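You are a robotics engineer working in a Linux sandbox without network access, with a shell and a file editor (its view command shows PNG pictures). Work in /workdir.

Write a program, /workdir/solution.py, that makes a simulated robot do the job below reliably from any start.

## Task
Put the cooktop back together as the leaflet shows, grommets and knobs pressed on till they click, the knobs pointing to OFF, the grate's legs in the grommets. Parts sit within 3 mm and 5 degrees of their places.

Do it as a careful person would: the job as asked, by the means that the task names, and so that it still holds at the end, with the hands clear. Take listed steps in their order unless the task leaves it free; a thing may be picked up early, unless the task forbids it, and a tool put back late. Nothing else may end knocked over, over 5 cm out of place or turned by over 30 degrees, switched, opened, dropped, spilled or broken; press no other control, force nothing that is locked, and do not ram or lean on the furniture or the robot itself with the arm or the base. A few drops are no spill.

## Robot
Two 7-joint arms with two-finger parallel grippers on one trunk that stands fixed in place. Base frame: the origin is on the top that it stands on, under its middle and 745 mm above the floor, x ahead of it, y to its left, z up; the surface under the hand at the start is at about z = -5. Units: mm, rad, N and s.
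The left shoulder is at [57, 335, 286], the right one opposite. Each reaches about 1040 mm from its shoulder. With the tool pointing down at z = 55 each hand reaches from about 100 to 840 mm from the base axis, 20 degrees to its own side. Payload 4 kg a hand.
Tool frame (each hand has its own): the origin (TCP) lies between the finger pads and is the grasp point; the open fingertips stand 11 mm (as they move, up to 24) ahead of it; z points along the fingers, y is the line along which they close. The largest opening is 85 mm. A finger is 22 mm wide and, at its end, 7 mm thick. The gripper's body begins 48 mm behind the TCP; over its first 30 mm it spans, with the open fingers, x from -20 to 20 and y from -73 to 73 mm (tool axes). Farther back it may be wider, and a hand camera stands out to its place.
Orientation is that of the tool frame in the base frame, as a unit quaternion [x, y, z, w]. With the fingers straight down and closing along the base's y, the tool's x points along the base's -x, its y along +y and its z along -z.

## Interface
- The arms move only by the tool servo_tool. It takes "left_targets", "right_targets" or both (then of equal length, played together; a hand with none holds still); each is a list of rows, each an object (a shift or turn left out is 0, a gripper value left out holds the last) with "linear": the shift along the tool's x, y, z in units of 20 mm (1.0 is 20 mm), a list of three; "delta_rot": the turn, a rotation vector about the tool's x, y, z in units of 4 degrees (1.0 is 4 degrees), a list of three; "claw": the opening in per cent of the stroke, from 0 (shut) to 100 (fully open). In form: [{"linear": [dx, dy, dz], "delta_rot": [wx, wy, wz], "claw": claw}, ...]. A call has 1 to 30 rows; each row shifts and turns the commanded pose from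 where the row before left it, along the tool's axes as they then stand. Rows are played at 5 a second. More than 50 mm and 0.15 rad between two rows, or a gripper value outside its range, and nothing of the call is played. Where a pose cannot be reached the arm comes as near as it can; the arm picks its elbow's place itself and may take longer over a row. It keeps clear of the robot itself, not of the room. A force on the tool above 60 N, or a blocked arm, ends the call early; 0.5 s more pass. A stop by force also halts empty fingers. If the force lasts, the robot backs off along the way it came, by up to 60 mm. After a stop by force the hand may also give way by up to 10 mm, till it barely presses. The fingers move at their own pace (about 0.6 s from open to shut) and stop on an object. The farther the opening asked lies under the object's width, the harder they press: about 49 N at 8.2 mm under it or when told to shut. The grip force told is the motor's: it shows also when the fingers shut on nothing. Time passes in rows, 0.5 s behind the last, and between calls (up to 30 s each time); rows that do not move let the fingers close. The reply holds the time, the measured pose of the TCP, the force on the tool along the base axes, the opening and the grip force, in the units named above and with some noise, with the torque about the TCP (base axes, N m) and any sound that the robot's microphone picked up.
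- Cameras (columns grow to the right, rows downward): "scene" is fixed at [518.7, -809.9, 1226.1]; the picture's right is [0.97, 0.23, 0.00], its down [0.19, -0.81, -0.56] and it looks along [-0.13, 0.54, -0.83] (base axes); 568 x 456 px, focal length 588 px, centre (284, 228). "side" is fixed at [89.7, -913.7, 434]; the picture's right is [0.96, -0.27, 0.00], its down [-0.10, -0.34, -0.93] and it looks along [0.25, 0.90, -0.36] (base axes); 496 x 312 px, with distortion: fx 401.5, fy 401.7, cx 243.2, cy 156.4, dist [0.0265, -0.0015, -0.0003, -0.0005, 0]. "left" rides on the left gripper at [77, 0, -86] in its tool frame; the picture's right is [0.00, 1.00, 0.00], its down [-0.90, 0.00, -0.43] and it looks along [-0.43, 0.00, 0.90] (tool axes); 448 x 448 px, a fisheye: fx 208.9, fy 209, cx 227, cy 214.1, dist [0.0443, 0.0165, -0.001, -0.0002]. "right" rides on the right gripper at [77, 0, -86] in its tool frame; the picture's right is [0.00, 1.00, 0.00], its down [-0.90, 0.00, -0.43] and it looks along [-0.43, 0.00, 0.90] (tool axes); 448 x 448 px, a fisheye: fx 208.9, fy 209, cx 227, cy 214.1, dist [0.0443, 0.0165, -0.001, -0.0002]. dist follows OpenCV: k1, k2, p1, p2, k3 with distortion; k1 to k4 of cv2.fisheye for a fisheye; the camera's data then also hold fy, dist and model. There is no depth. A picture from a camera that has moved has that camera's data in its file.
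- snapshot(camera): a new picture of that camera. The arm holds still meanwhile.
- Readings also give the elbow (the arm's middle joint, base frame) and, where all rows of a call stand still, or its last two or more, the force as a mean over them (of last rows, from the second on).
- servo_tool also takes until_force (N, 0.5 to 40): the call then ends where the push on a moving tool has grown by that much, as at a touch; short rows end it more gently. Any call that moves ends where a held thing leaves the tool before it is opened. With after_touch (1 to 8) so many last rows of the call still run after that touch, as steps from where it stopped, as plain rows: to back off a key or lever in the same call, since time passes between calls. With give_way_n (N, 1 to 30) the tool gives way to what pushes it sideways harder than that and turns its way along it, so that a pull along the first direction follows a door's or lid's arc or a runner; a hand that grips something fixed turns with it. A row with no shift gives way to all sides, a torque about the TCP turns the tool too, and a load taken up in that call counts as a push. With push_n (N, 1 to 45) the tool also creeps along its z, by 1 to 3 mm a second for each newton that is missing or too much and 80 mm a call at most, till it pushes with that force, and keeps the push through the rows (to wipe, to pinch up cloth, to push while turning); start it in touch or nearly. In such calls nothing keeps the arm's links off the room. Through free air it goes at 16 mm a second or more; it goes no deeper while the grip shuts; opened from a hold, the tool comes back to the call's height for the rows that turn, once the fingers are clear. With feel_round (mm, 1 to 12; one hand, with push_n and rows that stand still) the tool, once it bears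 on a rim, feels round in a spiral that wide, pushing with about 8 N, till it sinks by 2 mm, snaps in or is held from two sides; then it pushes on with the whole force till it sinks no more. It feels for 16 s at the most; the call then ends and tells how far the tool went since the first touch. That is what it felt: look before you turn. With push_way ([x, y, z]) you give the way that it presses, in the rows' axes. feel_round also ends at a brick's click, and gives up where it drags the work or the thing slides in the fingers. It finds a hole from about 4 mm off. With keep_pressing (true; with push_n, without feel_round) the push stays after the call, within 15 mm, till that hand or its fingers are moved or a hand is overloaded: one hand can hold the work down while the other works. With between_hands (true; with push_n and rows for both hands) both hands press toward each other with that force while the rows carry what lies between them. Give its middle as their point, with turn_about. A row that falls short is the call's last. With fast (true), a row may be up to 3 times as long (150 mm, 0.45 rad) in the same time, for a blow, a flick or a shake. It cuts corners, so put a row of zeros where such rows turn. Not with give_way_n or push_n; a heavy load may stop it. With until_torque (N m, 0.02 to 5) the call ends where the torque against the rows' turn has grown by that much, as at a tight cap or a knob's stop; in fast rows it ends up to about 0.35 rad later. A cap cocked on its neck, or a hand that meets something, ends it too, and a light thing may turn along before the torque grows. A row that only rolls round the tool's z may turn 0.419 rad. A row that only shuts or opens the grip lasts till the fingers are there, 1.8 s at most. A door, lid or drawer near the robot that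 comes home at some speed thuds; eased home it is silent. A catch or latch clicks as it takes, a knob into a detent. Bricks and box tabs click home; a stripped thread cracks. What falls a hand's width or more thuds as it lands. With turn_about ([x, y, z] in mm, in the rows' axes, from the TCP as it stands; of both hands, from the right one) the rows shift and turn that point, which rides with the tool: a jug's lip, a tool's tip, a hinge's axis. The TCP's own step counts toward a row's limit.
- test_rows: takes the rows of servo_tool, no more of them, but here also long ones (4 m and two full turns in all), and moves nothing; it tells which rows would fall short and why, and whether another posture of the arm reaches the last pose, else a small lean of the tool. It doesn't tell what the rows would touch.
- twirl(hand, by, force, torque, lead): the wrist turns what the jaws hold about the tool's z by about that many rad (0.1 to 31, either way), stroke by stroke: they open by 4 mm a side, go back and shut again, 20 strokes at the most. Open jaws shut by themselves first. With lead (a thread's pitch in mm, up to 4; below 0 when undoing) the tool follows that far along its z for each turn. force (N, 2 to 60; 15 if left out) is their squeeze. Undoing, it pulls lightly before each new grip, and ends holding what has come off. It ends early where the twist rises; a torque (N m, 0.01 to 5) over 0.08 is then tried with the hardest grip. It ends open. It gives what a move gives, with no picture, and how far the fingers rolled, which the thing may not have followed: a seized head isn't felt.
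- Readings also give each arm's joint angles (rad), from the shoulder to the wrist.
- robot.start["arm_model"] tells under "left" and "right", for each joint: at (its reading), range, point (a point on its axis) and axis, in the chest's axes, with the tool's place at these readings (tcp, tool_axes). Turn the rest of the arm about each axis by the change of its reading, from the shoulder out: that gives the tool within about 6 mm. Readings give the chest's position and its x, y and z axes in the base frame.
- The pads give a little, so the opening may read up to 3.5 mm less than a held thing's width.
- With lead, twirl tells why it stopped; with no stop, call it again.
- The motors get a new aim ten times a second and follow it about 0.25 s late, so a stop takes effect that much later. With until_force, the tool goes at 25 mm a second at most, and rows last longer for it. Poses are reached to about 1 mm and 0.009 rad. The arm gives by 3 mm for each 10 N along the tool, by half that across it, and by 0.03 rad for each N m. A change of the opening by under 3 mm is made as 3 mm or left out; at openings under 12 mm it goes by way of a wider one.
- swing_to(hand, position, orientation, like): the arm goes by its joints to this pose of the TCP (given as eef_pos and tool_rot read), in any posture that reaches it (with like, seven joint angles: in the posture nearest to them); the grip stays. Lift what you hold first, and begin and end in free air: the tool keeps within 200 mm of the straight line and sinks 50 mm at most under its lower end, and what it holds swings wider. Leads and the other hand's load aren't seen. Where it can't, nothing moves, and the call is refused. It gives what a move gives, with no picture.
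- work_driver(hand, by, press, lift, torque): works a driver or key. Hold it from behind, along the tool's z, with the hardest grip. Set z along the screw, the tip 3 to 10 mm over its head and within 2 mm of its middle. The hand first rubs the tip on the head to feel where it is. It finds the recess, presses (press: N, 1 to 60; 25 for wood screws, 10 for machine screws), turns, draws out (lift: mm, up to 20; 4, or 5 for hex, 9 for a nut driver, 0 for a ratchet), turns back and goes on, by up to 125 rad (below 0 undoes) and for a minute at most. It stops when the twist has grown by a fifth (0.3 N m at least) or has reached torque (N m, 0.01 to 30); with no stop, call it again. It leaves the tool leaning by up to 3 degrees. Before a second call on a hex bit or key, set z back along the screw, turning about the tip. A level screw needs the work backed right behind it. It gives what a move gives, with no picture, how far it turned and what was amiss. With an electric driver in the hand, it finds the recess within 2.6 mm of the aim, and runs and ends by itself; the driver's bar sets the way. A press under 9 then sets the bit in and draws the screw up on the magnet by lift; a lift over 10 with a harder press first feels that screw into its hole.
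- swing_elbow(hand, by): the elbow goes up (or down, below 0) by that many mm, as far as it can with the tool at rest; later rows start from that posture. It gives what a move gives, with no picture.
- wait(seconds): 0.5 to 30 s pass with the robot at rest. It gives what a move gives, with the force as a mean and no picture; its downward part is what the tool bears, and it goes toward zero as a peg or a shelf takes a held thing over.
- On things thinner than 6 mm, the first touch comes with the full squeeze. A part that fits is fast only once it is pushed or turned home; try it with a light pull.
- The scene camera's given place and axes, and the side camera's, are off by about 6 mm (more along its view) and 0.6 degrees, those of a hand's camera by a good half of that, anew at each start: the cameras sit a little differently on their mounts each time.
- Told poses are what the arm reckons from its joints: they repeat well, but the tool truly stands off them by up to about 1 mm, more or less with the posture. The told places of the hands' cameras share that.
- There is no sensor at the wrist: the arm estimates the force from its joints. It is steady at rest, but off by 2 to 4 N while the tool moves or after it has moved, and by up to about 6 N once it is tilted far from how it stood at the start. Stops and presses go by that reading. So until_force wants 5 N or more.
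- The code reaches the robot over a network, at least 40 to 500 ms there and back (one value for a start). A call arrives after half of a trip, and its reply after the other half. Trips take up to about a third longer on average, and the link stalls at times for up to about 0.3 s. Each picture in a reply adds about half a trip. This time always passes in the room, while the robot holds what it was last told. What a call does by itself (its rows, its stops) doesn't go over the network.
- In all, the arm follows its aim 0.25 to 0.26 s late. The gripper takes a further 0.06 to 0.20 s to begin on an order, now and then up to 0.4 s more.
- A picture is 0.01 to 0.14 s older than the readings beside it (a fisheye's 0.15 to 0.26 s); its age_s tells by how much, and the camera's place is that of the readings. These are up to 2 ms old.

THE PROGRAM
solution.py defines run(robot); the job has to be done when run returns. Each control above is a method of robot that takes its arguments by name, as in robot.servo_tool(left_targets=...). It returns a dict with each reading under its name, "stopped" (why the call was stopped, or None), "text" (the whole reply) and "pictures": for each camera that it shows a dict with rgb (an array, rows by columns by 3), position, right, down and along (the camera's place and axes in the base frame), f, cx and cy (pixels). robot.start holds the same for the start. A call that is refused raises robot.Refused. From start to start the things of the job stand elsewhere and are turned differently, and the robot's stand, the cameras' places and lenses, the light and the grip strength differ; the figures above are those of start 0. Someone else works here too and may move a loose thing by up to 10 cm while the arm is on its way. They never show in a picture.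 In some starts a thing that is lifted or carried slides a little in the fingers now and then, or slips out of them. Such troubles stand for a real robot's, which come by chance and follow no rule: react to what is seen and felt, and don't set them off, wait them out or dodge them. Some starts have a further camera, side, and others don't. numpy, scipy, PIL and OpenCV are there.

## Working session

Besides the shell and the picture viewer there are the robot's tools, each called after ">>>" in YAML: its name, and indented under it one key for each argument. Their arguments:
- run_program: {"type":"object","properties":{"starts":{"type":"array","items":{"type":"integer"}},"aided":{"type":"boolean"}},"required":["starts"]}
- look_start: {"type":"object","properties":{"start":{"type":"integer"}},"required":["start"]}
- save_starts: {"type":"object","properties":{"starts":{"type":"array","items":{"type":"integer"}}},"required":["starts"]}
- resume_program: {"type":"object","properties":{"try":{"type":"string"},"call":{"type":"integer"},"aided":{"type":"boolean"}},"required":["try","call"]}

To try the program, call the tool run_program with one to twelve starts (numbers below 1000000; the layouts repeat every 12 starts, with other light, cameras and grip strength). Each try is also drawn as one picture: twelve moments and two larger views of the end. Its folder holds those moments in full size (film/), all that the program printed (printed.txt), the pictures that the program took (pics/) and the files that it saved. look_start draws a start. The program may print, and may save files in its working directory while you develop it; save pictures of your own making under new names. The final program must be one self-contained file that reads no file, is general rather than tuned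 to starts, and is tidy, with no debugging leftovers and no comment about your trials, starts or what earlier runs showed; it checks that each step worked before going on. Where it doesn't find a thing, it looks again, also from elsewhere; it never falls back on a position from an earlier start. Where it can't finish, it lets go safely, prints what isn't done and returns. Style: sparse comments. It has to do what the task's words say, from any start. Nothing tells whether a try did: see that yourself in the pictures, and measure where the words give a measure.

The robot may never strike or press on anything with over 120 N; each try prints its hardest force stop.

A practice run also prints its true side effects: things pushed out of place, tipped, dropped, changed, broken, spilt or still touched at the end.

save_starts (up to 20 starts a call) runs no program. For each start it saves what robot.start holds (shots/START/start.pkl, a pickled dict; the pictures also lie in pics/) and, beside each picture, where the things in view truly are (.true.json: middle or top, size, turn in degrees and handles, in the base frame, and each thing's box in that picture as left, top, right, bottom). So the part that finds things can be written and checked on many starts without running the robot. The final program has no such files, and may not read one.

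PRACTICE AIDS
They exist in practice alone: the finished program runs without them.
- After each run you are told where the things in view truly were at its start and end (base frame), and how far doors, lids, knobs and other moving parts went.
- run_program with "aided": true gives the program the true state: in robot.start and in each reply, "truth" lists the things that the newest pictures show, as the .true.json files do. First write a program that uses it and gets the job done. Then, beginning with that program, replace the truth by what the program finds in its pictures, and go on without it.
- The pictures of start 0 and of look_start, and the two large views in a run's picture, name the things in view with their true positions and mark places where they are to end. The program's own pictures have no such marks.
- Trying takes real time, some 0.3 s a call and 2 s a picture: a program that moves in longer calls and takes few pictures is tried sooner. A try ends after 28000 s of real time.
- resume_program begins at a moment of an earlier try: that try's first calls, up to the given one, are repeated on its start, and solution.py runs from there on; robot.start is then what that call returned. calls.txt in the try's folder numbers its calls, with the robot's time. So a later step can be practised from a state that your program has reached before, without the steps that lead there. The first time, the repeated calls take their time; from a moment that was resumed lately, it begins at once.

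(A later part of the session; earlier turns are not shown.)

```bash
cd /workdir; cat src/e_arm.py src/f_mover.py src/g_looking.py
```

```text
# ---------------------------------------------------------------- the arms

UPPER_ARM, FOREARM, WRIST_TO_TCP = 420.8, 314.3, 309.5
SWIVELS = np.array([0, -0.35, 0.35, -0.7, 0.7])
POSTURE_LOW = np.array([-2.4, -0.6, -1.0, 0.4, -2.0, -1.9, -2.85])
POSTURE_HIGH = np.array([2.4, 1.7, 1.0, 2.47, 2.0, 1.9, 2.85])
TRUNK = (drum(54, -10, 50) + drum(36, 50, 90) + box((-24, 0, 103), (176, 64, 40))
         + rod((0, 0, 110), (-165, 0, 730), 20))
WHOLE_HAND = drum(55, -360, -190) + box((25, 0, -83), (150, 150, 214))
STILL = {'linear': [0, 0, 0]}


def turns_about(axis, angles):
    angles = np.asarray(angles)
    matrices = Rotation.from_rotvec(angles.reshape(-1, 1) * axis).as_matrix()
    return matrices.reshape(angles.shape + (3, 3))


class Arm:
    """One arm: its readings, its kinematics and its elementary moves."""

    def __init__(self, robot, side):
        self.robot, self.side = robot, side
        self.sign = 1 if side == 'left' else -1
        # A posture is the joint angles with these signs, so that both arms share one model.
        self.joint_signs = np.array([-self.sign, 1, self.sign, 1, self.sign, 1, self.sign])
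        foot = robot.start['arm_model'][side]['point'][0]
        self.shoulder = np.add(robot.start['chest position'], (foot[0], foot[1], 0))
        self.mount = np.zeros(8)
        self.rest = np.array([0.5 * self.sign, -0.15, 0, 1.25, 0, 1.85, 0])
        self.sounds = ''
        self.read(robot.start)
        self.aim = self.pose

    def read(self, reply):
        self.pose = frame(reply[f'{self.side}_eef_pos'],
                          Rotation.from_quat(reply[f'{self.side}_tool_rot']).as_rotvec())
        self.posture = self.joint_signs * reply[f'{self.side}_joint angles']
        self.opening = reply[f'{self.side}_gripper_width']
        self.grip_force = reply[f'{self.side}_finger_force']
        self.force = np.array(reply[f'{self.side}_ft_force'])
        self.sounds += str(reply.get('heard') or '')
        self.stopped = reply.get('stopped')

    @property
    def clicked(self):
        return 'snap' in self.sounds or 'click' in self.sounds

    def chain(self, posture):
        """The elbow, the wrist and the tool's pose in a posture."""
        pose, joints = frame(self.shoulder), []
        lengths = (0, 0, 0, UPPER_ARM, 0, FOREARM, WRIST_TO_TCP)
        for i, (length, angle) in enumerate(zip(lengths, posture)):
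            pose = pose @ frame(length * Z, angle * (Y if i % 2 else Z))
            joints.append(pose[:3, 3])
        return joints[3], joints[5], pose @ frame(turn=PI * Z)

    def solve(self, poses, near):
        """The best posture for each tool pose and its cost, which is infinite out of reach."""
        poses = np.reshape(poses, (-1, 1, 4, 4))
        wrist = poses[..., :3, 3] - WRIST_TO_TCP * poses[..., :3, 2] - self.shoulder
        bend = np.arccos(np.clip(((wrist ** 2).sum(-1) - UPPER_ARM ** 2 - FOREARM ** 2)
                                 / (2 * UPPER_ARM * FOREARM), -1, 1))
        bend, swivel = np.broadcast_arrays(bend, SWIVELS)
        ahead, aside = FOREARM * np.sin(bend) * (np.cos(swivel), np.sin(swivel))
        out = np.sqrt(np.maximum((wrist[..., :2] ** 2).sum(-1) - aside ** 2, 0))
        heading = np.arctan2(wrist[..., 1], wrist[..., 0]) - np.arctan2(aside, out)
        lean = (np.arctan2(out, wrist[..., 2])
                - np.arctan2(ahead, UPPER_ARM + FOREARM * np.cos(bend)))
        forearm = (turns_about(Z, heading) @ turns_about(Y, lean)
                   @ turns_about(Z, swivel) @ turns_about(Y, bend))
        rest = forearm.swapaxes(-1, -2) @ poses[..., :3, :3] * (-1, -1, 1)
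        options = np.concatenate([np.stack(
            [heading, np.where(out > 0, lean, PI), swivel, bend,
             np.arctan2(s * rest[..., 1, 2], s * rest[..., 0, 2]),
             s * np.arccos(np.clip(rest[..., 2, 2], -1, 1)),
             np.arctan2(s * rest[..., 2, 1], -s * rest[..., 2, 0])], -1) for s in (1, -1)], 1)
        travel = np.abs(options - near)
        cost = 0.2 * travel.max(-1) + 0.05 * travel.sum(-1) + 0.3 * np.abs(options[..., 2])
        cost += np.sin(options[..., 4]) ** 2 * np.exp(-(options[..., 5] / 0.35) ** 2)
        cost += 2 * np.maximum(0.9 - options[..., 3], 0)
        cost[((options < POSTURE_LOW) | (options > POSTURE_HIGH)).any(-1)] = np.inf
        return options[np.arange(len(options)), cost.argmin(1)], cost.min(1)

    def column(self):
        foot = self.shoulder[:2]
        return (drum(48, 0, self.shoulder[2] + 45, foot) + box((*foot, -5), (112, 112, 10))
                + box((foot[0] - 45, foot[1], 50), (40, 56, 100)))

    def shape(self, posture, hand=WHOLE_HAND):
        elbow, wrist, tool = self.chain(posture)
        return self.column() + rod(self.shoulder, elbow, 50) + rod(elbow, wrist, 50) + hand.at(tool)

    def play(self, rows, **options):
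        self.read(self.robot.servo_tool(**{f'{self.side}_targets': rows}, **options))
        if self.stopped or 'push_n' in options or gap(self.aim, self.pose) > 3:
            self.aim = self.pose

    def slide(self, goal, step=20.0, **options):
        """Moves the tool in a straight line and tells whether it got there."""
        change = inv(self.aim) @ goal
        shift, turn = change[:3, 3], turn_of(change)
        count = int(np.clip(np.ceil(max(norm(shift) / step, norm(turn) / 0.08)), 1, 30))
        rows = [{'linear': (shift @ frame(turn=turn * i / count)[:3, :3] / count / 20).tolist(),
                 'delta_rot': np.round(turn / count / (4 * DEG), 6).tolist()} for i in range(count)]
        self.aim = goal
        self.play(rows, **options)
        return not self.stopped and gap(self.pose, goal) < 3

    def shift(self, by, step=20.0, **options):
        return self.slide(frame(by) @ self.aim, step, **options)

    def centre_on(self, goal, point, tolerance):
        """Takes out the sideways error of a point that rides with the tool."""
        for _ in range(5):
            error = (apply(goal, point) - apply(self.pose, point)) * (1, 1, 0)
            if np.abs(error).max() <= tolerance:
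                return
            self.shift(np.where(np.abs(error) > tolerance, error, 0))

    def push_down(self, force, rows=6, **options):
        self.play([STILL] * rows, push_n=force, push_way=(-self.pose[2, :3]).tolist(), **options)

    def set_opening(self, *openings):
        self.play([{'claw': min(100.0, 100 * opening / FULL_OPENING)} for opening in openings])

    def close_on(self, width, squeeze):
        """Shuts the fingers, or closes them step by step on something soft."""
        steps = [width + more for more in (5, 1.5, -2) if squeeze]
        self.set_opening(*(step for step in steps if step < self.opening - 3.3), squeeze)

    def swing(self, posture):
        goal = self.chain(posture)[2]
        try:
            self.read(self.robot.swing_to(
                hand=self.side, position=goal[:3, 3].tolist(),
                orientation=Rotation.from_matrix(goal[:3, :3]).as_quat().tolist(),
                like=(posture * self.joint_signs).tolist()))
        except self.robot.Refused as refusal:
            raise Setback(f'the {self.side} arm refused a swing: {refusal}') from None
        arrived = not self.stopped and gap(self.pose, goal) < 3
        self.aim = goal if arrived else self.pose
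        return arrived


# ---------------------------------------------------------------- moving about

PATH_MARGIN = 18.0
NO_LOAD = np.zeros((0, 4))


def crowding(clearance, wanted):
    """The cost of coming that close to something."""
    return np.inf if clearance < 0.3 else 2.5 * np.exp(-3 * clearance / wanted)


class Mover:
    """Moves one arm at a time through the scene, while the other one rests out of the way."""

    def __init__(self, robot):
        self.robot = robot
        self.arms = [Arm(robot, 'right'), Arm(robot, 'left')]
        self.scene = Scene(TRUNK + union(arm.column() for arm in self.arms))
        self.failed = []

    def other(self, arm):
        return self.arms[arm is self.arms[0]]

    def rests(self, arm):
        return np.abs(arm.posture - arm.rest)[:6].max() < 0.2

    def view(self, arm, picture):
        other = self.other(arm)
        return View(picture, arm.mount, TRUNK + other.shape(other.posture)
                    + arm.shape(arm.posture, Solid()) + finger_shape(arm.opening).at(arm.pose))

    def look(self, arm):
        arm.read(self.robot.wait(seconds=0.5))
        return self.view(arm, self.robot.snapshot(camera=arm.side)['pictures'][arm.side])

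    def surroundings(self, arm, other_posture=None):
        other = self.other(arm)
        return (self.scene.furniture + TRUNK + arm.column()
                + other.shape(other.rest if other_posture is None else other_posture))

    def reach(self, arm, poses):
        """Postures and costs for tool poses; those near a pose that failed cost more."""
        postures, costs = arm.solve(poses, arm.posture)
        for failed_arm, posture in self.failed:
            if failed_arm is arm:
                apart = (postures - posture) ** 2 / 0.3
                costs += 1.2 * np.exp(-apart.sum(1)) + 0.5 * np.exp(-apart[:, :4].sum(1))
        return postures, costs

    def reach_from_above(self, arm, poses, height):
        return np.maximum(*(self.reach(arm, raised(poses, lift))[1] for lift in (0, height)))

    def waypoints(self, arm, goal):
        nodes = [arm.posture, goal]
        base = min(arm.pose[2, 3], arm.chain(goal)[2][2, 3])
        for between in np.linspace(arm.posture, goal, 5):
            pose = arm.chain(between)[2]
            upright = pointing_down(pose[:3, 3], np.arctan2(-pose[0, 1], pose[1, 1]))
            poses = [frame((pull * (330 - pose[0, 3]), 0, height - pose[2, 3])) @ start
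                     for start, pull in ((pose, 0), (pose, 0.4), (upright, 0.8))
                     for height in {max(base, h) for h in (95, 120, 150, 200, 270, 350, 450)}]
            postures, costs = arm.solve(poses, between)
            nodes += list(postures[np.isfinite(costs)])
        return nodes

    def route(self, arm, goal, load, margin):
        """A short way to a posture, as a list of postures that is empty if there is none."""
        def clearance(posture):
            elbow, wrist, tool = arm.chain(posture)
            balls = np.vstack([balls_at(tool, hand), as_balls(np.linspace(elbow, wrist, 6), 48)])
            return obstacles.clearance(balls, 60), tool

        def is_free(a, b):
            length, share = np.abs(b - a) @ (800, 800, 500, 600, 350, 350, sweep) + 1, 0.0
            while share < 1:
                room, tool = clearance(a + share * (b - a))
                if room < min(margin, *(c - 2 + 0.1 * gap(tool, t) for c, t in ends)):
                    return False
                share += max(room, 8) / length
            return True

        hand = np.vstack([hand_balls(arm.opening), load])
        sweep = norm(hand[:, :2], axis=1).max() + 30
        obstacles = (self.surroundings(arm, self.other(arm).posture)
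                     + self.scene.things() + self.scene.table())
        nodes = self.waypoints(arm, goal)
        places = [arm.chain(node)[2][:3, 3] for node in nodes]
        ends = [clearance(node) for node in nodes[:2]]
        queue, reached = [(0.0, 0.0, (0,))], set()
        while queue:
            _, cost, way = heapq.heappop(queue)
            last = way[-1]
            if last in reached or (last and not is_free(nodes[way[-2]], nodes[last])):
                continue
            if last == 1:
                return [nodes[i] for i in way]
            reached.add(last)
            for i in set(range(len(nodes))) - reached:
                step, left = (np.abs(nodes[i] - nodes[k]).max() + norm(places[i] - places[k]) / 150
                              + abs(places[i][2] - places[k][2]) / 100 for k in (last, 1))
                heapq.heappush(queue, (cost + step + left + 0.2, cost + step + 0.2, way + (i,)))
        return []

    def travel(self, arm, goal, load=NO_LOAD):
        try:
            way = self.route(arm, goal, load, PATH_MARGIN) or self.route(arm, goal, load, 5)
            if not way:
                raise Setback(f'the {arm.side} arm found no free way')
            for a, b in zip(way, way[1:]):
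                for posture in np.linspace(a, b, 2 + int(np.abs(b - a)[:6].max() / 0.9))[1:]:
                    if not arm.swing(posture):
                        raise Setback(f'the {arm.side} arm stopped on its way: {arm.stopped}')
        except Setback:
            self.failed.append((arm, goal))
            raise

    def park(self, arm):
        if not self.rests(arm):
            self.travel(arm, np.r_[arm.rest[:6], np.clip(arm.posture[6], -2.8, 2.8)])

    def go(self, arm, pose, load=NO_LOAD):
        self.park(self.other(arm))
        postures, costs = self.reach(arm, pose)
        if not np.isfinite(costs[0]):
            raise Setback(f'a pose is out of reach of the {arm.side} arm')
        self.travel(arm, postures[0], load)

    def look_from(self, arm, eye, target, yaws=circle(24)):
        """A list with one view of the target, which is empty if the camera cannot get there."""
        obstacles = self.surroundings(arm) + self.scene.things()
        for lift in (0, 70, 140):
            place = np.add(eye, lift * Z)
            poses = np.array([pointing_down(place, yaw, lean * DEG) @ frame(-CAMERA)
                              for yaw in yaws for lean in (-24, -12, 0, 12, 24)])
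            sight = unit(target - place) @ poses[:, :3, :3]
            costs = self.reach(arm, poses)[1] + sight[:, :2] ** 2 @ (8, 1)
            costs += [crowding(obstacles.clearance(balls_at(pose, hand_balls(arm.opening)), 60)
                               - PATH_MARGIN, 20) for pose in poses]
            if np.isfinite(costs.min()):
                try:
                    self.go(arm, poses[costs.argmin()])
                    return [self.look(arm)]
                except Setback as setback:
                    print(f'Looking from elsewhere: {setback}')
        return []

    def touch(self, place, start, part=None):
        """Lowers closed fingers onto a place; returns the arm and how far above the place it touched."""
        poses = np.array([pointing_down(place, yaw, 0.26 * side) @ frame((-10 * side, 0, -fingertip(0)))
                          for side in (0, -1, 1) for yaw in circle(24)])
        costs = []
        for arm in self.arms:
            obstacles = self.surroundings(arm) + self.scene.things(part)
            room = [obstacles.clearance(balls_at(raised(pose, 5), hand_balls(0))) for pose in poses]
            costs.append(self.reach_from_above(arm, poses, 65) + self.rests(arm)
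                         + 12 * np.abs(poses[:, 2, 0]) + [crowding(r, 15) for r in room])
        side, best = np.unravel_index(np.argmin(costs), np.shape(costs))
        arm, goal = self.arms[side], poses[best]
        arm.set_opening(0)
        self.go(arm, raised(goal, start))
        arm.sounds = ''
        arm.shift(-(start + 7) * Z, 1.2, until_force=7)
        return arm, arm.pose[2, 3] - goal[2, 3]


# ---------------------------------------------------------------- looking around

class Explorer(Mover):
    """Finds things with the hand cameras."""

    def __init__(self, robot):
        super().__init__(robot)
        self.bearings = itertools.count(0, 0.6)

    def survey(self, middle):
        """Views of the whole table, from other places each time."""
        views, shift = [], 50 * np.sin(3 * next(self.bearings))
        spots = [(450, 160), (450, 390), (450, 620), (190, 620), (190, 390), (190, 130)]
        for arm, (x, aside) in itertools.product(sorted(self.arms[::-1], key=self.rests), spots):
            if aside < 500 or arm.sign > 0:
                spot = np.array([x + shift, middle + arm.sign * aside + shift, 0])
                views += self.look_from(arm, spot + 420 * Z, spot)
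        return views

    def measure_hob(self, views):
        """Calibrates both cameras on the bare cooktop, whose height is felt with the fingers."""
        def calibrated(guess, height_doubt):
            first, second = (calibrate([view for view in near if view.mount is arm.mount],
                                       guess, height_doubt) for arm in self.arms)
            return frame((second[:3, 3] - first[:3, 3]) / 2) @ first

        scene, middle = self.scene, self.scene.hob[:3, 3]
        for arm, (i, yaw) in itertools.product(self.arms, enumerate(circle(4) + 0.4)):
            eye = middle + frame(turn=yaw * Z)[:3, :3] @ (70 * (-1) ** i, 0, 210 + 40 * (i % 2))
            views += self.look_from(arm, eye, middle, yaw + np.linspace(-0.6, 0.6, 7))
        near = [view for view in views if norm((view.eye - middle)[:2]) < 330]
        scene.hob = calibrated(scene.hob, 10)
        arm, height = self.touch(apply(scene.hob, (0, -40, 0)), 18)
        note('touched', arm=arm, height=height)  # dev
        arm.shift(40 * Z, 8)
        if abs(height) < 5:
            scene.hob = calibrated(raised(scene.hob, height), 1e-3)

    def explore(self):
        views = [self.view(arm, self.robot.start['pictures'][arm.side]) for arm in self.arms]
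        for arm in self.arms:
            arm.shift(max(0, 335 - arm.pose[2, 3]) * Z, 30)
            views.append(self.look(arm))
        scene = self.scene
        for _ in range(2):
            views += self.survey(scene.hob[1, 3] if scene.find_hob(views) else WORK_MIDDLE[1])
            if scene.find_hob(views) and scene.find_furniture(views):
                break
        else:
            raise Setback('the cooktop and its leaflet were not found within reach')
        self.measure_hob(views)
        scene.find_furniture(views)
        scene.find_on_table(views)
        scene.untouched = False
        note('explored', job=self)  # dev

    def look_around(self, place, height=230.0, spread=90.0):
        """Views of a place from four sides, which are other ones each time."""
        views, bearing = [], next(self.bearings)
        for arm in sorted(self.arms, key=lambda a: abs(place[1] - a.shoulder[1]) + 400 * self.rests(a)):
            for angle in circle(4) + bearing:
                eye = place + (spread * np.cos(angle), spread * np.sin(angle), height)
                eye[0] = np.clip(eye[0], 140, 600)
                views += self.look_from(arm, eye, place)
            if len(views) > 1:
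                break
        return views

    def search_near(self, place):
        scene = self.scene
        if scene.missing():
            place = np.r_[place[:2], scene.level]
            views = self.look_around(place, 270)
            scene.forget_moved(views)
            scene.find_near(views, place)

    def search(self, places):
        """Looks for the missing parts: near these places, on the cooktop, everywhere, under its rim."""
        for place in (*places, self.scene.hob[:3, 3]):
            self.search_near(place)
        if self.scene.missing():
            views = self.survey(self.scene.hob[1, 3])
            self.scene.forget_moved(views)
            self.scene.find_on_table(views)
        for place in apply(self.scene.hob, BESIDE_HOB):
            self.search_near(place)

    def confirm(self, part, views):
        """Updates a part's place from fresh views; searches anew if anything has been moved."""
        gone = self.scene.forget_moved(views)
        if gone:
            self.search([other.middle for other in gone])
            raise Setback(f'a {gone[0].kind.name} was no longer in its place')
        found = self.scene.refit(part, views)
        note('confirm', part=part, found=found)  # dev
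        if found.seen < 0.2:
            return
        if found.score < 0.45:
            self.scene.found_empty.append(part.middle)
            if self.scene.settle(part, self.look_around(part.middle)) < 0.5:
                self.scene.loose.remove(part)
            raise Setback('it did not lie as expected')
        part.pose = found.pose

    def recheck_hob(self):
        """Follows the cooktop if it has been pushed, and returns the views taken of it."""
        scene = self.scene
        views = self.look_around(scene.hob[:3, 3], 280)
        anew = locate_hob(views)
        guesses = [scene.hob, anew.pose] if anew else [scene.hob]
        found = best_of((scene.fit_hob(guess, views) for guess in guesses if views), 0.5)
        if found:
            note('hob', found=found, scene=scene, seat=scene.hob)  # dev
            scene.move_hob(found.pose)
        return views
```

```bash
cd /workdir; cat src/h_planning.py src/i_job.py
```

```text
# ---------------------------------------------------------------- choosing grips

HIGH_LOOK, LOW_LOOK, HOVER = 85.0, 24.0, 24.0
SIDEWAYS = [side + off for side in (0, PI) for off in (-0.5, 0, 0.5)]


@dataclass
class Transfer:
    arm: Arm
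    part: Part
    grip: Grip
    opening: float
    way: np.ndarray          # how the hand moves for each mm that it rises from the part's place
    goal: np.ndarray         # the part's pose at the end
    cost: float
    held: np.ndarray = None  # the part's pose in the tool frame, while it is gripped

    @property
    def carried(self):
        return self.arm.pose @ self.held

    def backed_off(self, lift):
        return frame(lift * self.way) @ self.part.pose @ self.grip.pose

    def load(self):
        return as_balls(self.part.kind.shape.at(self.held).edges(12)[0], 1)

    def holds(self):
        squeeze, width = self.part.kind.squeeze, self.grip.width
        return (self.held is not None and self.arm.grip_force > (3 if squeeze else 15)
                and max(squeeze, 0.6 * width - 1.5) + 0.4 < self.arm.opening < 1.25 * width + 3)


class Planner(Explorer):
    """Decides which hand takes a part, and how."""

    def plan(self, arm, part, options, goals, limit):
        """The best way for an arm to bring a part to one of the goals, if it costs under limit."""
        def crowded(pose, opening, groups, way=Z):
            balls = swept(balls_at(pose, hand_balls(opening)), way, (0, 20, 45, HIGH_LOOK))
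            return sum(crowding(solid.clearance(balls, 2 * wanted), wanted) for solid, wanted in groups)

        def approach(pose, width):
            """Cost, opening and way: from above, or else along the fingers, as under the rim."""
            for way, extra in ((Z, 0), (pose[:3, 2] / pose[2, 2], 3)):
                if case.clearance(swept(outline, way, (20, 30)), 1) > -0.5:
                    cost, opening = min((narrow + crowded(pose, width + more, at_part, way), width + more)
                                        for more, narrow in ((16, 0), (7, 0.5)))
                    if cost < np.inf and self.reach(arm, frame(HIGH_LOOK * way) @ pose)[1] < np.inf:
                        return cost + extra, opening, way
            return np.inf, width, Z

        def reachable(poses, most_slope):
            costs = np.full(len(poses), np.inf)
            fair = (poses[:, 2, 2] < -0.2) & (np.abs(poses[:, 2, 1]) < most_slope)
            if fair.any():
                costs[fair] = self.reach_from_above(arm, poses[fair], HIGH_LOOK)
            return costs + 3 * np.abs(poses[:, 2, 1])

        def placing(pose, width):
            key = (width, *np.round(pose[:3].ravel(), 2))
            if key not in known:
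                known[key] = np.mean([crowded(raised(pose, 3.5), width + more, at_goal)
                                      for more in (0, 9)])
            return known[key]

        scene, known, best = self.scene, {}, None
        fixed = [(self.surroundings(arm), 20), (scene.table(), 1)]
        at_part, at_goal = (fixed + [(scene.things(part), wanted)] for wanted in (5, 1))
        case, outline = HOB_CASE.at(scene.hob), as_balls(part.solid.edges(8)[0], 0)
        taking = reachable(part.pose @ [grip.pose for grip in options], 0.65)
        taking += [grip.cost + 0.4 * self.rests(arm) for grip in options]
        for i in np.argsort(taking):
            grip = options[i]
            if taking[i] >= limit:
                break
            cost, opening, way = approach(part.pose @ grip.pose, grip.width)
            if taking[i] + cost >= limit:
                continue
            costs = taking[i] + cost + reachable(goals @ grip.pose, 0.13)
            for k in np.argsort(costs):
                if costs[k] >= limit:
                    break
                total = costs[k] + placing(goals[k] @ grip.pose, grip.width)
                if total < limit:
                    best, limit = Transfer(arm, part, grip, opening, way, goals[k], total), total
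        return best

    def best_transfer(self, parts, options, goals, limit=np.inf):
        best = None
        for part, arm in itertools.product(parts, self.arms):
            best = self.plan(arm, part, options, np.array(goals), best.cost if best else limit) or best
        return best

    def free_spots(self, part, count=4):
        scene = self.scene
        around = scene.things(part) + scene.furniture + scene.off_table + scene.robot_base
        spots = np.mgrid[260:560:40, -460:700:40, :1].reshape(3, -1).T + scene.level * Z
        room = np.array([around.clearance(as_balls([spot + 10 * Z], part.kind.radius), 110)
                         for spot in spots])
        way = norm(spots - part.middle, axis=1) + norm(spots - scene.hob[:3, 3], axis=1)
        chosen = []
        for i in np.argsort(0.08 * way - room):
            if (room[i] > 10 and norm(spots[i] - part.middle) > 50
                    and all(norm(spots[i] - spot) > 130 for spot in chosen)):
                chosen.append(spots[i])
        return chosen[:count]

    def rearrangement(self, part):
        """A transfer to a free spot that leaves the part as upright as can be."""
        spots, options = self.free_spots(part), part.kind.grips + part.waist_grips()
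        best, limit = None, np.inf
        for tilt in part.kind.tilts if spots else ():
            rests = [part.kind.resting(spot, yaw, tilt)
                     for spot in spots for yaw in (SIDEWAYS if tilt % 180 else [0])]
            goals = [rest @ frame(turn=spin * Z) for rest in rests for spin in circle(24)]
            plan = self.best_transfer([part], options, goals, limit - tilt / 15)
            if plan:
                best, limit = plan, plan.cost + tilt / 15
        return best

    def making_room(self, parts):
        """A rearrangement of one of these parts, or else of a part next to them."""
        balls = as_balls([part.middle for part in parts], parts[0].kind.radius)
        neighbours = [other for other in self.scene.loose
                      if other not in parts and other.solid.clearance(balls) < 40]
        neighbours.sort(key=lambda other: other.solid.clearance(balls))
        return next(filter(None, map(self.rearrangement, parts + neighbours)), None)


# ---------------------------------------------------------------- the job

ATTEMPTS = 15


class Job(Planner):

    def take(self, plan):
        arm, part, grip = plan.arm, plan.part, plan.grip
        note('plan', plan=plan)  # dev
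        arm.set_opening(plan.opening)
        self.go(arm, plan.backed_off(HIGH_LOOK))
        self.confirm(part, [self.look(arm)])
        arm.slide(plan.backed_off(LOW_LOOK), 5, until_force=15)
        self.confirm(part, [self.look(arm)])
        goal = part.pose @ grip.pose
        lift = arm.aim[2, 3] - goal[2, 3]
        arm.slide(plan.backed_off(lift))
        arm.centre_on(plan.backed_off(lift), fingertip(grip.width) * Z, 0.6)
        arm.shift(-lift * plan.way, 3, until_force=10)
        if gap(arm.pose, goal) > 2.5:
            self.failed.append((arm, arm.posture))
            raise Setback('the hand did not get down to it')
        error = (goal[:3, 3] - arm.pose[:3, 3]) @ goal[:3, :3]
        plan.held = frame(error * (1, 0, 1)) @ inv(grip.pose)
        self.scene.loose.remove(part)
        arm.close_on(grip.width, part.kind.squeeze)
        note('gripped', arm=arm, part=part, held=plan.held)  # dev
        if not plan.holds():
            self.failed.append((arm, arm.posture))
            self.scene.found_empty.append(part.middle)
            raise Setback('the fingers did not close on it')
        arm.shift(10 * plan.way, 4)
        arm.shift(50 * plan.way, 10)
        if not self.check_hold(plan, self.look(arm)) and part.kind is GRATE:
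            raise Setback('it shifted in the fingers')

    def check_hold(self, plan, view):
        """Makes sure that the part is still held, and tells whether the view shows just how."""
        arm, kind = plan.arm, plan.part.kind
        if not plan.holds():
            raise Setback('it slipped out of the fingers')
        note('held', arm=arm, part=plan.part, held=plan.held)  # dev
        if kind not in (RING, GRATE):
            return False
        pivot = arm.pose @ frame((fingertip(plan.grip.width) - 4) * Z)
        found = best_of((fit(kind.looks(), raised(plan.carried, -slide), [view], IN_FINGERS,
                             (5, 3, 2, 2), pivot=pivot) for slide in (0, 4)), 0.6)
        note('sag', arm=arm, part=plan.part, held=plan.held, found=found)  # dev
        if found:
            plan.held = inv(arm.pose) @ found.pose
        return found is not None

    def release(self, plan, way=Z):
        plan.held = None
        plan.arm.set_opening(max(plan.grip.width + 9, plan.arm.opening + 4))
        plan.arm.shift(HOVER * way, 6)

    def set_down(self, plan, pose):
        """Sets the part down in a pose, or else gently wherever the hand is."""
        arm = plan.arm
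        try:
            self.go(arm, raised(pose @ inv(plan.held), 35), plan.load())
        except Setback as setback:
            print(f'Setting the {plan.part.kind.name} down on the spot: {setback}')
        floor = min(self.scene.level, plan.part.kind.shape.at(pose).lowest())
        arm.shift((floor - plan.part.kind.shape.at(plan.carried).lowest() - 1) * Z, 2, until_force=7)
        note('down', arm=arm, part=plan.part, held=plan.held)  # dev
        self.release(plan)

    def insert(self, plan, seat):
        """Lowers the part into its seat and tells whether it went all the way in."""
        arm, part, scene, kind = plan.arm, plan.part, self.scene, plan.part.kind
        view = self.look(arm)
        self.check_hold(plan, view)
        found = scene.fit_hob(scene.hob, [view], kind.shape.at(plan.carried), plan.goal)
        note('hob', found=found, scene=scene, seat=plan.goal)  # dev
        if found.seen > 0.25 and found.score < 0.3:
            return False
        target = (found.pose if found.score > 0.8 else scene.hob) @ seat

        def height():
            return plan.carried[2, 3] - target[2, 3]

        goal, allowed = target @ inv(plan.held), 6 if kind is RING else 3.5
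        arm.slide(raised(goal, kind.entry + 7), 8)
        arm.centre_on(goal, plan.held[:3, 3], 0.35)
        arm.shift(-(height() + 8) * Z, 1.5, until_force=7)
        note('touch', arm=arm, part=part, held=plan.held, height=height())  # dev
        if height() > allowed and plan.holds():
            arm.push_down(10, feel_round=4)
            note('felt', arm=arm, part=part, held=plan.held, height=height())  # dev
        if kind is KNOB and height() < 7 and plan.holds():
            arm.push_down(45, rows=10)
            note('pushed', arm=arm, part=part, held=plan.held, height=height())  # dev
        if plan.holds() and (height() < allowed + 1 or arm.clicked):
            return True
        arm.slide(raised(goal, kind.entry + HOVER), 4)
        return False

    def press(self, part):
        """Presses a part home with the closed fingers."""
        arm, _ = self.touch(apply(part.pose, part.kind.height * Z), part.kind.entry + 10, part)
        for force in (25, 45):
            if not arm.clicked:
                arm.push_down(force, rows=10)
                note('pressed', arm=arm, part=part, height=_)  # dev
        arm.shift(HOVER * Z, 6)
        if not arm.clicked:
            raise Setback('it did not click')

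    def mount(self, kind, place, awkward):
        """Makes one move toward mounting a part: into its seat, or to where it is easier to take."""
        scene = self.scene
        if not scene.loose_parts(kind):
            self.search([])
        parts = scene.loose_parts(kind)
        if not parts:
            raise Setback('none was found')
        seats = [scene.hob @ frame(place, yaw * Z) for yaw in circle(kind.turns)]
        direct = self.best_transfer(parts, kind.grips, seats)
        plan = (self.making_room(parts) if awkward or not direct else None) or direct
        if not plan:
            scene.loose = [part for part in scene.loose if part not in parts]
            self.search([part.middle for part in parts])
            raise Setback('the hands cannot get at it')
        arm = plan.arm
        try:
            self.take(plan)
            if plan is not direct:
                self.set_down(plan, plan.goal)
                self.search([arm.pose[:3, 3], plan.part.middle])
                return
            self.go(arm, raised(plan.goal @ inv(plan.held), kind.entry + HOVER), plan.load())
            arm.sounds = ''
            seat = inv(scene.hob) @ plan.goal
            if not (self.insert(plan, seat) or self.insert(plan, seat)):
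                self.failed.append((arm, arm.posture))
                raise Setback('it did not go into its seat')
        except Setback:
            self.recover(plan)
            raise
        self.release(plan)
        self.secure(arm, Part(kind, plan.goal))

    def secure(self, arm, part):
        """Checks that a placed part sits in its seat, and presses it home if it has yet to click."""
        scene, kind = self.scene, part.kind
        locked = kind.clicks and arm.clicked
        scene.mounted.append(part)
        arm.shift(40 * Z, 12)
        if not (scene.shows_seated(part, [self.look(arm)], 2)
                or scene.shows_seated(part, self.recheck_hob(), 3) or locked):
            scene.mounted.remove(part)
            self.search([part.middle])
            scene.loose = [other for other in scene.loose if norm(other.middle - part.middle) > 3]
            if kind not in scene.missing():
                raise Setback('it did not stay in its seat')
            scene.mounted.append(part)
        if kind.clicks and not locked:
            scene.loose.append(scene.mounted.pop())
            self.press(part)
            scene.mounted.append(scene.loose.pop())

    def recover(self, plan):
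        """Frees the hand after a setback and finds the part again."""
        arm, place = plan.arm, plan.arm.pose[:3, 3]
        note('recover', arm=arm, place=place)  # dev
        arm.read(self.robot.wait(seconds=0.5))
        if plan.holds():
            self.set_down(plan, frame(25 * unit(plan.way - Z)) @ plan.part.pose)
            self.search([arm.pose[:3, 3], place])
            self.recheck_hob()
            return
        if plan.held is not None:
            self.release(plan, plan.way)
        if arm.pose[2, 3] < self.scene.level + 100:
            arm.shift(HOVER * plan.way, 6)
        self.search([place, plan.part.middle])

    def assemble(self):
        self.explore()
        for done, (kind, place) in enumerate(STEPS):
            for attempt in range(ATTEMPTS):
                try:
                    self.mount(kind, place, awkward=attempt in (5, 10))
                except Setback as setback:
                    print(f'Setback with the {kind.name}: {setback}.')
                if len(self.scene.mounted) > done:
                    break
            else:
                raise Setback(f'the {kind.name} could not be mounted')

    def clear_hands(self):
        for arm in self.arms:
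            try:
                self.park(arm)
            except Setback:
                arm.shift(100 * Z, until_force=15)


def run(robot):
    job = Job(robot)
    try:
        job.assemble()
        print('The cooktop is assembled.')
    except Setback as setback:
        left = STEPS[len(job.scene.mounted):]
        print(f'Stopped: {setback}. Not mounted: {", ".join(kind.name for kind, _ in left)}.')
    job.clear_hands()
```

```bash
cd /workdir; cat dev/t4.py dev/case_test.py dev/survey_test.py dev/off.py dev/rec.py dev/faults.py dev/ev.sh dev/lg.sh; ls -la /tmp/c66.pkl /tmp/cases_after2.txt; ls runs | tail -30
```

```text
from off import *
import off,os
from cases import pack,unpack
N=(272,321,333,387,500,607,626,652,802,886)
if not os.path.exists('/tmp/c66.pkl'):
    arms,V,hob=calibrated('024_start66',lambda n:n<75 or 272<n<340 or any(0<=k-n<14 for k in N));pickle.dump(({n:(pack(v),v.truth) for n,v in V.items()},hob),open('/tmp/c66.pkl','wb'));V=0
P,hob=pickle.load(open('/tmp/c66.pkl','rb'));V={n:unpack(p[0]) for n,p in P.items()}
sc=Scene(TRUNK+union(drum(56,-10,300,(57,y)) for y in(335,-335)));sc.hob=hob;sc.untouched=False;sc.find_furniture([v for n,v in V.items() if n<75])
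sc.mounted=[Part(k,hob@frame(p)) for k,p in STEPS[:3]]
for u in [t for n,p in P.items() if n<40 for t in p[1] if t['name'] in NAMES and 'grommet' not in t['name']]:
    k=NAMES[u['name']]
    if all(norm(p.middle-u['centre'])>9 for p in sc.loose): sc.loose.append(Part(k,k.resting((*u['centre'][:2],sc.level),u['yaw']*DEG)))
base=list(sc.loose)
def one(n):
    vs=[V[k] for k in sorted(V) if k<=n][-4:];sc.loose=list(base);c=[]
    off.note=lambda w,**k: c.append((round(float(k['score']),2),k['part'].middle.round().tolist(),round(tilt_of(k['part'].pose)/DEG)))
    sc.find_near(vs,np.r_[np.mean([v.eye for v in vs],0)[:2],sc.level])
    if n==272: print([(k,round(f.score,2),round(f.seen,2)) for k in sorted(V) if 272<k<340 for f in [sc.refit(sc.loose[-1],[V[k]])] if f.seen>.2],flush=True)
    return n,c[:3]
from multiprocessing import Pool
for x in Pool(2).map(one,N,1): print(x)
from cases import *
import off
def one(key):
    c=load()[key];K=[k for k in NAMES.values() if k.name==c['kind']][0];vs=[unpack(p) for p in c['views']]
    mid=np.mean([v.eye for v in vs],0);hob=c['hob']
    sc=Scene(TRUNK+union(drum(56,-10,300,(57,y)) for y in(335,-335)));sc.hob=hob;sc.untouched=False;sc.mounted=[Part(k,hob@frame(p)) for k,p in STEPS[:c['done']]]
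    T=[t for t in c['truth'] if t['name'] in NAMES and not any(p.kind is NAMES[t['name']] and norm(p.middle-t['centre'])<5 for p in sc.mounted)]
    if not any(NAMES[t['name']] is K for t in T): return '-'
    t=min([t for t in T if NAMES[t['name']] is K],key=lambda t:norm(mid[:2]-t['centre'][:2]))
    for u in T:
        if u is not t: k=NAMES[u['name']];sc.loose.append(Part(k,k.resting((*u['centre'][:2],sc.level),u['yaw']*DEG)))
    for k in (sc.missing()-Counter([K])).elements(): sc.loose.append(Part(k,frame((3000,0,0))))
    cand=[];where=[];off.note=lambda w,**k: where.append((float(k['score']),k['part'].middle)) or cand.append((k['score'],norm(k['part'].middle-t['centre'])));t0=time.time()
    sc.find_near(vs,np.r_[mid[:2],sc.level])
    p=sc.loose[-1] if not sc.missing() else None
    if p and len(sys.argv)>1: cv2.imwrite(f'/workdir/view/case{key[1]}.png',np.hstack([crop(v,p.middle,K.radius*4.5,K.looks(p.pose),p.pose) for v in vs])[...,::-1])
    if len(sys.argv)>1: print([(round(s,2),np.round(apply(inv(hob),m)).tolist()) for s,m in where if s>.5])
    false=max([s for s,d in cand if d>20],default=0)
    return f"{key[0][9:]}/{key[1]} {K.name} t{t['tilt']} "+(f"-> t{tilt_of(p.pose)/DEG:.0f} e{norm(p.middle-t['centre']):.1f}" if p else 'NONE')+f" s{max([s for s,d in cand if d<20],default=0):.2f} f{false:.2f} {time.time()-t0:.0f}s"
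if __name__=='__main__':
    from multiprocessing import Pool
    keys=[k for k in load() if not sys.argv[1:] or str(k[1]) in sys.argv[1:] or k[0][:3] in sys.argv[1:]]
    print(' | '.join(Pool(2).map(one,keys,1)))
from off import *
import off
def one(r):
    n=int(r.split('start')[1]);arms,V,hob=calibrated(r);T=[t for k,v in V.items() if k<75 for t in v.truth];out=[r]
    N=int([l for l in open(f'/workdir/runs/{r}/log.txt') if ' explored ' in l][0].split()[0])
    def note(w,**k):
        if w=='candidate':
            p=k['part'];t=min((t for t in T if NAMES.get(t['name']) is p.kind),key=lambda t:norm(p.middle-t['centre']));d=norm(p.middle-t['centre'])
            if k['taken']: out.append(f"{p.kind.name[0]+p.kind.name[-2:]}{k['score']*100:.0f}"+(f" ERR {d:.1f} tilt {tilt_of(p.pose)/DEG:.0f}/{t['tilt']}" if d>2.5 or abs(tilt_of(p.pose)/DEG-t['tilt'])>5 else ''))
            elif k['score']>.5 and d>6: out.append(f"[{p.kind.name}{k['score']*100:.0f}]")
    off.note=note;V=[v for k,v in V.items() if k<=N];t0=time.time()
    sc=Scene(TRUNK+union(a.column() for a in arms.values()));sc.hob=hob;sc.find_furniture(V);sc.find_on_table(V)
    return ' '.join(out)+f" {[k.name for k in sc.missing()]} {time.time()-t0:.0f}s"
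if __name__=='__main__':
    from multiprocessing import Pool
    R=[f.split('/')[-1] for a in sys.argv[1:] for f in sorted(glob.glob(f'/workdir/runs/{a}*'))]
    print('\n'.join(Pool(2).map(one,R,1)))
# offline helpers
import sys,glob,pickle,time
sys.path.insert(0,'/workdir/dev')
from cam import grid,gam
import layouts
src=''.join(open(f).read() for f in sorted(glob.glob('/workdir/src/*.py')))
open('/tmp/all.py','w').write(src)
exec(compile(src,'/tmp/all.py','exec'))
np.set_printoptions(precision=2,suppress=True,linewidth=170)
class Fake:
    def __init__(s,start): s.start=start
def rec(folder,keep=lambda n:n<800):
    start,log=pickle.load(open(f'/workdir/runs/{folder}/rec.pkl','rb'))
    log=[l for l in log if keep(l[2]["n"])]
    arms={s:Arm(Fake(start),s) for s in('left','right')}
    def mk(side,pic,rd):
        for a in arms.values(): a.read(rd)
        a=arms[side];o=arms['left' if side=='right' else 'right']
        v=View(pic,a.mount,TRUNK+a.shape(a.posture,Solid())+o.shape(o.posture)+finger_shape(a.opening).at(a.pose)); v.side=side; v.tool=a.pose; v.n=rd.get("n",0); v.opening=a.opening
        return v
    first=[mk(s,start['pictures'][s],start) for s in arms]
    views=[mk(c,p,r) for c,p,r,t in log]
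    for v,l in zip(views,log): v.truth=l[3]
    return arms,first,views
def note(*a,**k): pass
NAMES={'grate grommet':GROMMET,'drip ring':RING,'large burner crown':LARGE_CROWN,'small burner crown':SMALL_CROWN,'large burner cap':LARGE_CAP,'small burner cap':SMALL_CAP,'gas knob':KNOB,'pan grate':GRATE}
def calibrated(folder,*a):
    arms,first,views=rec(folder,*a); hob=locate_hob(first+views[:12]).pose; H=[]
    for a in arms.values():
        H.append(calibrate([v for v in first+views if v.n<=70 and v.side==a.side and norm(v.eye[:2]-hob[:2,3])<330],hob,10))
    return arms,{v.n:v for v in views},H[0]
def crop(v,c,size,layers=(),pose=None,px=330,g=.6):
    d=unit(np.array(c,float)-v.eye);u=unit(np.cross(v.told[:3,1],d));w=np.cross(d,u)
    a=(np.arange(px)+.5)/px*size-size/2
    im=gam(np.clip(sample(v.rgb,v.project(c+a[None,:,None]*u+a[:,None,None]*w)),0,255),g).copy()
    for sh,tone in layers:
        P=apply(pose,sh.outline(apply(inv(pose),v.eye),size/40)[0]);ok=v.shows(P)
        R=P-v.eye;R=R/(R@d)[:,None]*norm(c-v.eye)
        for r,o in zip(R,ok): cv2.circle(im,(int((r@u/size+.5)*px),int((r@w/size+.5)*px)),1,(0,255,0) if o else (255,0,0),-1)
    return im


# ---- development only
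import sys, time, pickle, traceback
_NAMES={'grate grommet':GROMMET,'drip ring':RING,'large burner crown':LARGE_CROWN,'small burner crown':SMALL_CROWN,'large burner cap':LARGE_CAP,'small burner cap':SMALL_CAP,'gas knob':KNOB,'pan grate':GRATE}
_S={'truth':[],'clock':0,'n':0,'lines':[],'job':None}
np.set_printoptions(precision=1,suppress=True,linewidth=200)
_print=print
def print(*a):
    _log('!!',*a); _S.setdefault('said',[]).append(' '.join(map(str,a)))
def _log(*a): _S['lines'].append(f"{_S['n']:4d} {_S['clock']:5.0f} "+' '.join(map(str,a)))
def _err(kind,pose,axes=np.eye(3)):
    m=apply(pose,kind.height/2*Z); T=[t for t in _S['truth'] or [] if _NAMES.get(t['name']) is kind]
    if not T: return ''
    t=min(T,key=lambda t:norm(m-t['centre']))
    s=f"true{(t['centre']-m)@axes} tilt {t['tilt']}/{tilt_of(pose)/DEG:.0f}"
    if kind.turns<3: s+=f" yaw {(t['yaw']-np.arctan2(pose[1,0],pose[0,0])/DEG+180/kind.turns)%(360/kind.turns)-180/kind.turns:.1f}"
    return s
def note(w,**k):
    o=[w];a=k.get('arm');p=k.get('part');f=k.get('found')
    if w=='candidate':
        if k['score']<.45: return
        o+=[p.kind.name,p.middle,'tilt %.0f'%(tilt_of(p.pose)/DEG),'%.2f'%k['score'],'TAKEN' if k['taken'] else '']
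    elif w=='furniture': o+=[k['corner'][:2,3]]+[(x.pose[:2,3],'%.2f'%x.score) for x in(k['leaflet'],k['block']) if x]
    elif w=='explored': _S['job']=j=k['job']; o+=[a.mount*[1,1,1,573,573,573,1,1] for a in j.arms]+[apply(j.scene.hob,(0,-25,-45)),[x.name for x in j.scene.missing()]]
    elif w=='plan':
        _S['plan']=q=k['plan'];_S['when']=_rng.choice(_FAULTS) if _rng.random()<_P(q.part.kind) else None;yl=lambda P:'yaw %.0f lean %.0f'%(np.arctan2(-P[0,1],P[1,1])/DEG,np.arcsin(P[2,0])/DEG)
        o=['=====',q.part.kind.name,q.part.middle,q.arm.side,yl(q.part.pose@q.grip.pose),'->',yl(q.goal@q.grip.pose),'open',q.opening,'cost %.1f'%q.cost,'' if q.way is Z else 'SLANT']
    elif w=='hob': d=f.pose@inv(k['scene'].hob); o+=['%.2f/%.2f'%(f.score,f.seen),np.round(apply(d,k['seat'][:3,3])-k['seat'][:3,3],2).tolist(),'%.2f'%(turn_of(d)[2]/DEG)]
    else:
        if a: o+=[f'w {a.opening} g {a.grip_force} F{a.force}',a.sounds,str(a.stopped or '')[:30]]
        if 'height' in k: o+=['h %.1f'%k['height']]
        P=a.pose@k['held'] if 'held' in k else p.pose if p else None; ax=a.pose[:3,:3] if 'held' in k else np.eye(3)
        if f: o+=['fit %.2f/%.2f'%(f.score,f.seen),(apply(f.pose,p.kind.height/2*Z)-apply(P,p.kind.height/2*Z))@ax,turn_of(f.pose@inv(P))@ax/DEG]
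        if p: o+=[_err(p.kind,f.pose if w=='confirm' else P,ax)]
        o+=[f'{x}={v}' for x,v in k.items() if x not in('arm','part','found','held','height')]
    _log(*o)
_rng=np.random.default_rng(0)
_P=globals().get('_P',lambda kind:0); _FAULTS=globals().get('_FAULTS',['swing'])
def _fault(robot,n,k):
    q=_S.get('plan')
    if not q or not _S['when'] or not q.holds() or n!='swing_to': return None
    a=q.arm;last=norm(np.subtract(k['position'],(q.goal@inv(q.held))[:3,3])[:2])<5
    if not last and (_S['when']=='late' or _rng.random()<.5): return None
    d=(np.array(k['position'])-a.pose[:3,3])*(_rng.uniform(.1,1) if _S['when']=='swing' else _rng.uniform(.75,1))@a.pose[:3,:3]
    t=turn_of(inv(a.pose)@frame(turn=Rotation.from_quat(k['orientation']).as_rotvec()))*.5
    m=int(np.clip(max(norm(d)/25,norm(t)/.14)+1,3,30));_S['when']=None;_S['faults']=_S.get('faults',[])+[q.part.kind]
    rows=[{'linear':(d@frame(turn=t*i/m)[:3,:3]/m/20).tolist(),'delta_rot':(t/m/4/DEG).tolist()} for i in range(m)];rows[-2]['claw']=(q.grip.width+10)/.85
    robot.servo_tool(**{a.side+'_targets':rows});r=robot.servo_tool(**{a.side+'_targets':[{'claw':q.part.kind.squeeze/.85}]})
    return {**r,'stopped':'INJECTED'}
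def _verdict(job):
    T=_S['all'];bad=[]
    for kind,place in STEPS:
        m=apply(job.scene.hob,np.add(place,kind.height/2*Z));c=[t for t in T if _NAMES.get(t['name']) is kind]
        t=min(c,key=lambda t:norm(m-t['centre']),default=None)
        if not t or norm(m-t['centre'])>2.8 or t['tilt']>4: bad.append((kind.name,t and t['centre'],t and t['tilt']))
    return bad[:2] or 'ALL SEATED'
_run = run
def run(robot):
    class Rec:
        def __init__(s): s.start=robot.start; s.Refused=robot.Refused; s.last=robot.start; s.log=[]
        def __getattr__(s,n):
            def f(**k):
                _S['n']+=1
                r=_fault(robot,n,k) or getattr(robot,n)(**k)
                if r.get('truth'): _S['truth']=_S['all']=r['truth']
                if n=='snapshot': s.log.append((k['camera'],r['pictures'][k['camera']],{**{a:b for a,b in s.last.items() if a not in('pictures','truth')},'n':_S['n']},r.get('truth')))
                elif 'clock' in r:
                    s.last=r; _S['clock']=r['clock']
                    if r.get("heard") not in (None,"snap") or (r.get("stopped") and "it sank" not in r["stopped"] and ('until_force' not in k or 'as was asked' not in r['stopped'])): _log('  >>',n,r.get('heard'),r.get('stopped'))
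                return r
            return f
    r=Rec(); t0=time.time()
    global _rng; _rng=np.random.default_rng(int(abs(sum(robot.start['left_eef_pos'])*10))+int(robot.start['pictures']['left']['rgb'].sum())%9973)
    try: _run(r)
    finally:
        pickle.dump((robot.start,r.log),open('rec.pkl','wb')); open('log.txt','w').write('\n'.join(_S['lines'])+'\n')
        if _S.get('all') and _S['job']: _S['all']=robot.snapshot(camera='scene')['truth']; _print(_verdict(_S['job']))
        _print(len(_S.get('said',[]))-1,'setbacks;',_S.get('said',[''])[-1][:70], 'cpu %.0f real %.0f'%(time.process_time(),time.time()-t0))
_P=lambda kind: 0.0 if _S.get('faults',[]).count(kind)>=1+(kind is GROMMET) else 0.3
_FAULTS=['swing','swing','late']
#!/bin/sh
# events of runs
for r in "$@"; do echo "## $r"; dev/lg.sh $r 71 99999 ${W:-150} | grep -E '!!|>>|down|candidate.*TAKEN' | grep -v "is assembled" | sed -E 's/Setback with the //; s/stopped \((left|right) hand\)://'; done
#!/bin/sh
# lg.sh run from to
awk -v a=$2 -v b=$3 '$1>=a && $1<=b' /workdir/runs/$1/log.txt | sed -E 's/ +/ /g; s/\[ /[/g; s/(snap)+/snap/; s/; the commanded pose is now the measured one//; s/stopped in row ([0-9]+) \((left|right) hand\):/st\1/; s/\[-?0\. -?0\. -?0\.\]//' | cut -c1-${4:-170}
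-rw-r--r-- 1 agent agent 48091099 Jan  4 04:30 /tmp/c66.pkl
-rw-r--r-- 1 agent agent     3900 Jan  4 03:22 /tmp/cases_after2.txt
022_start33
022_start35
022_start36
022_start43
022_start48
022_start49
022_start50
022_start51
022_start52
022_start53
023_start54
023_start55
023_start56
023_start57
023_start58
023_start59
023_start60
023_start61
023_start62
023_start63
023_start64
023_start65
024_start56
024_start66
024_start67
024_start68
024_start69
024_start70
024_start71
024_start72
```

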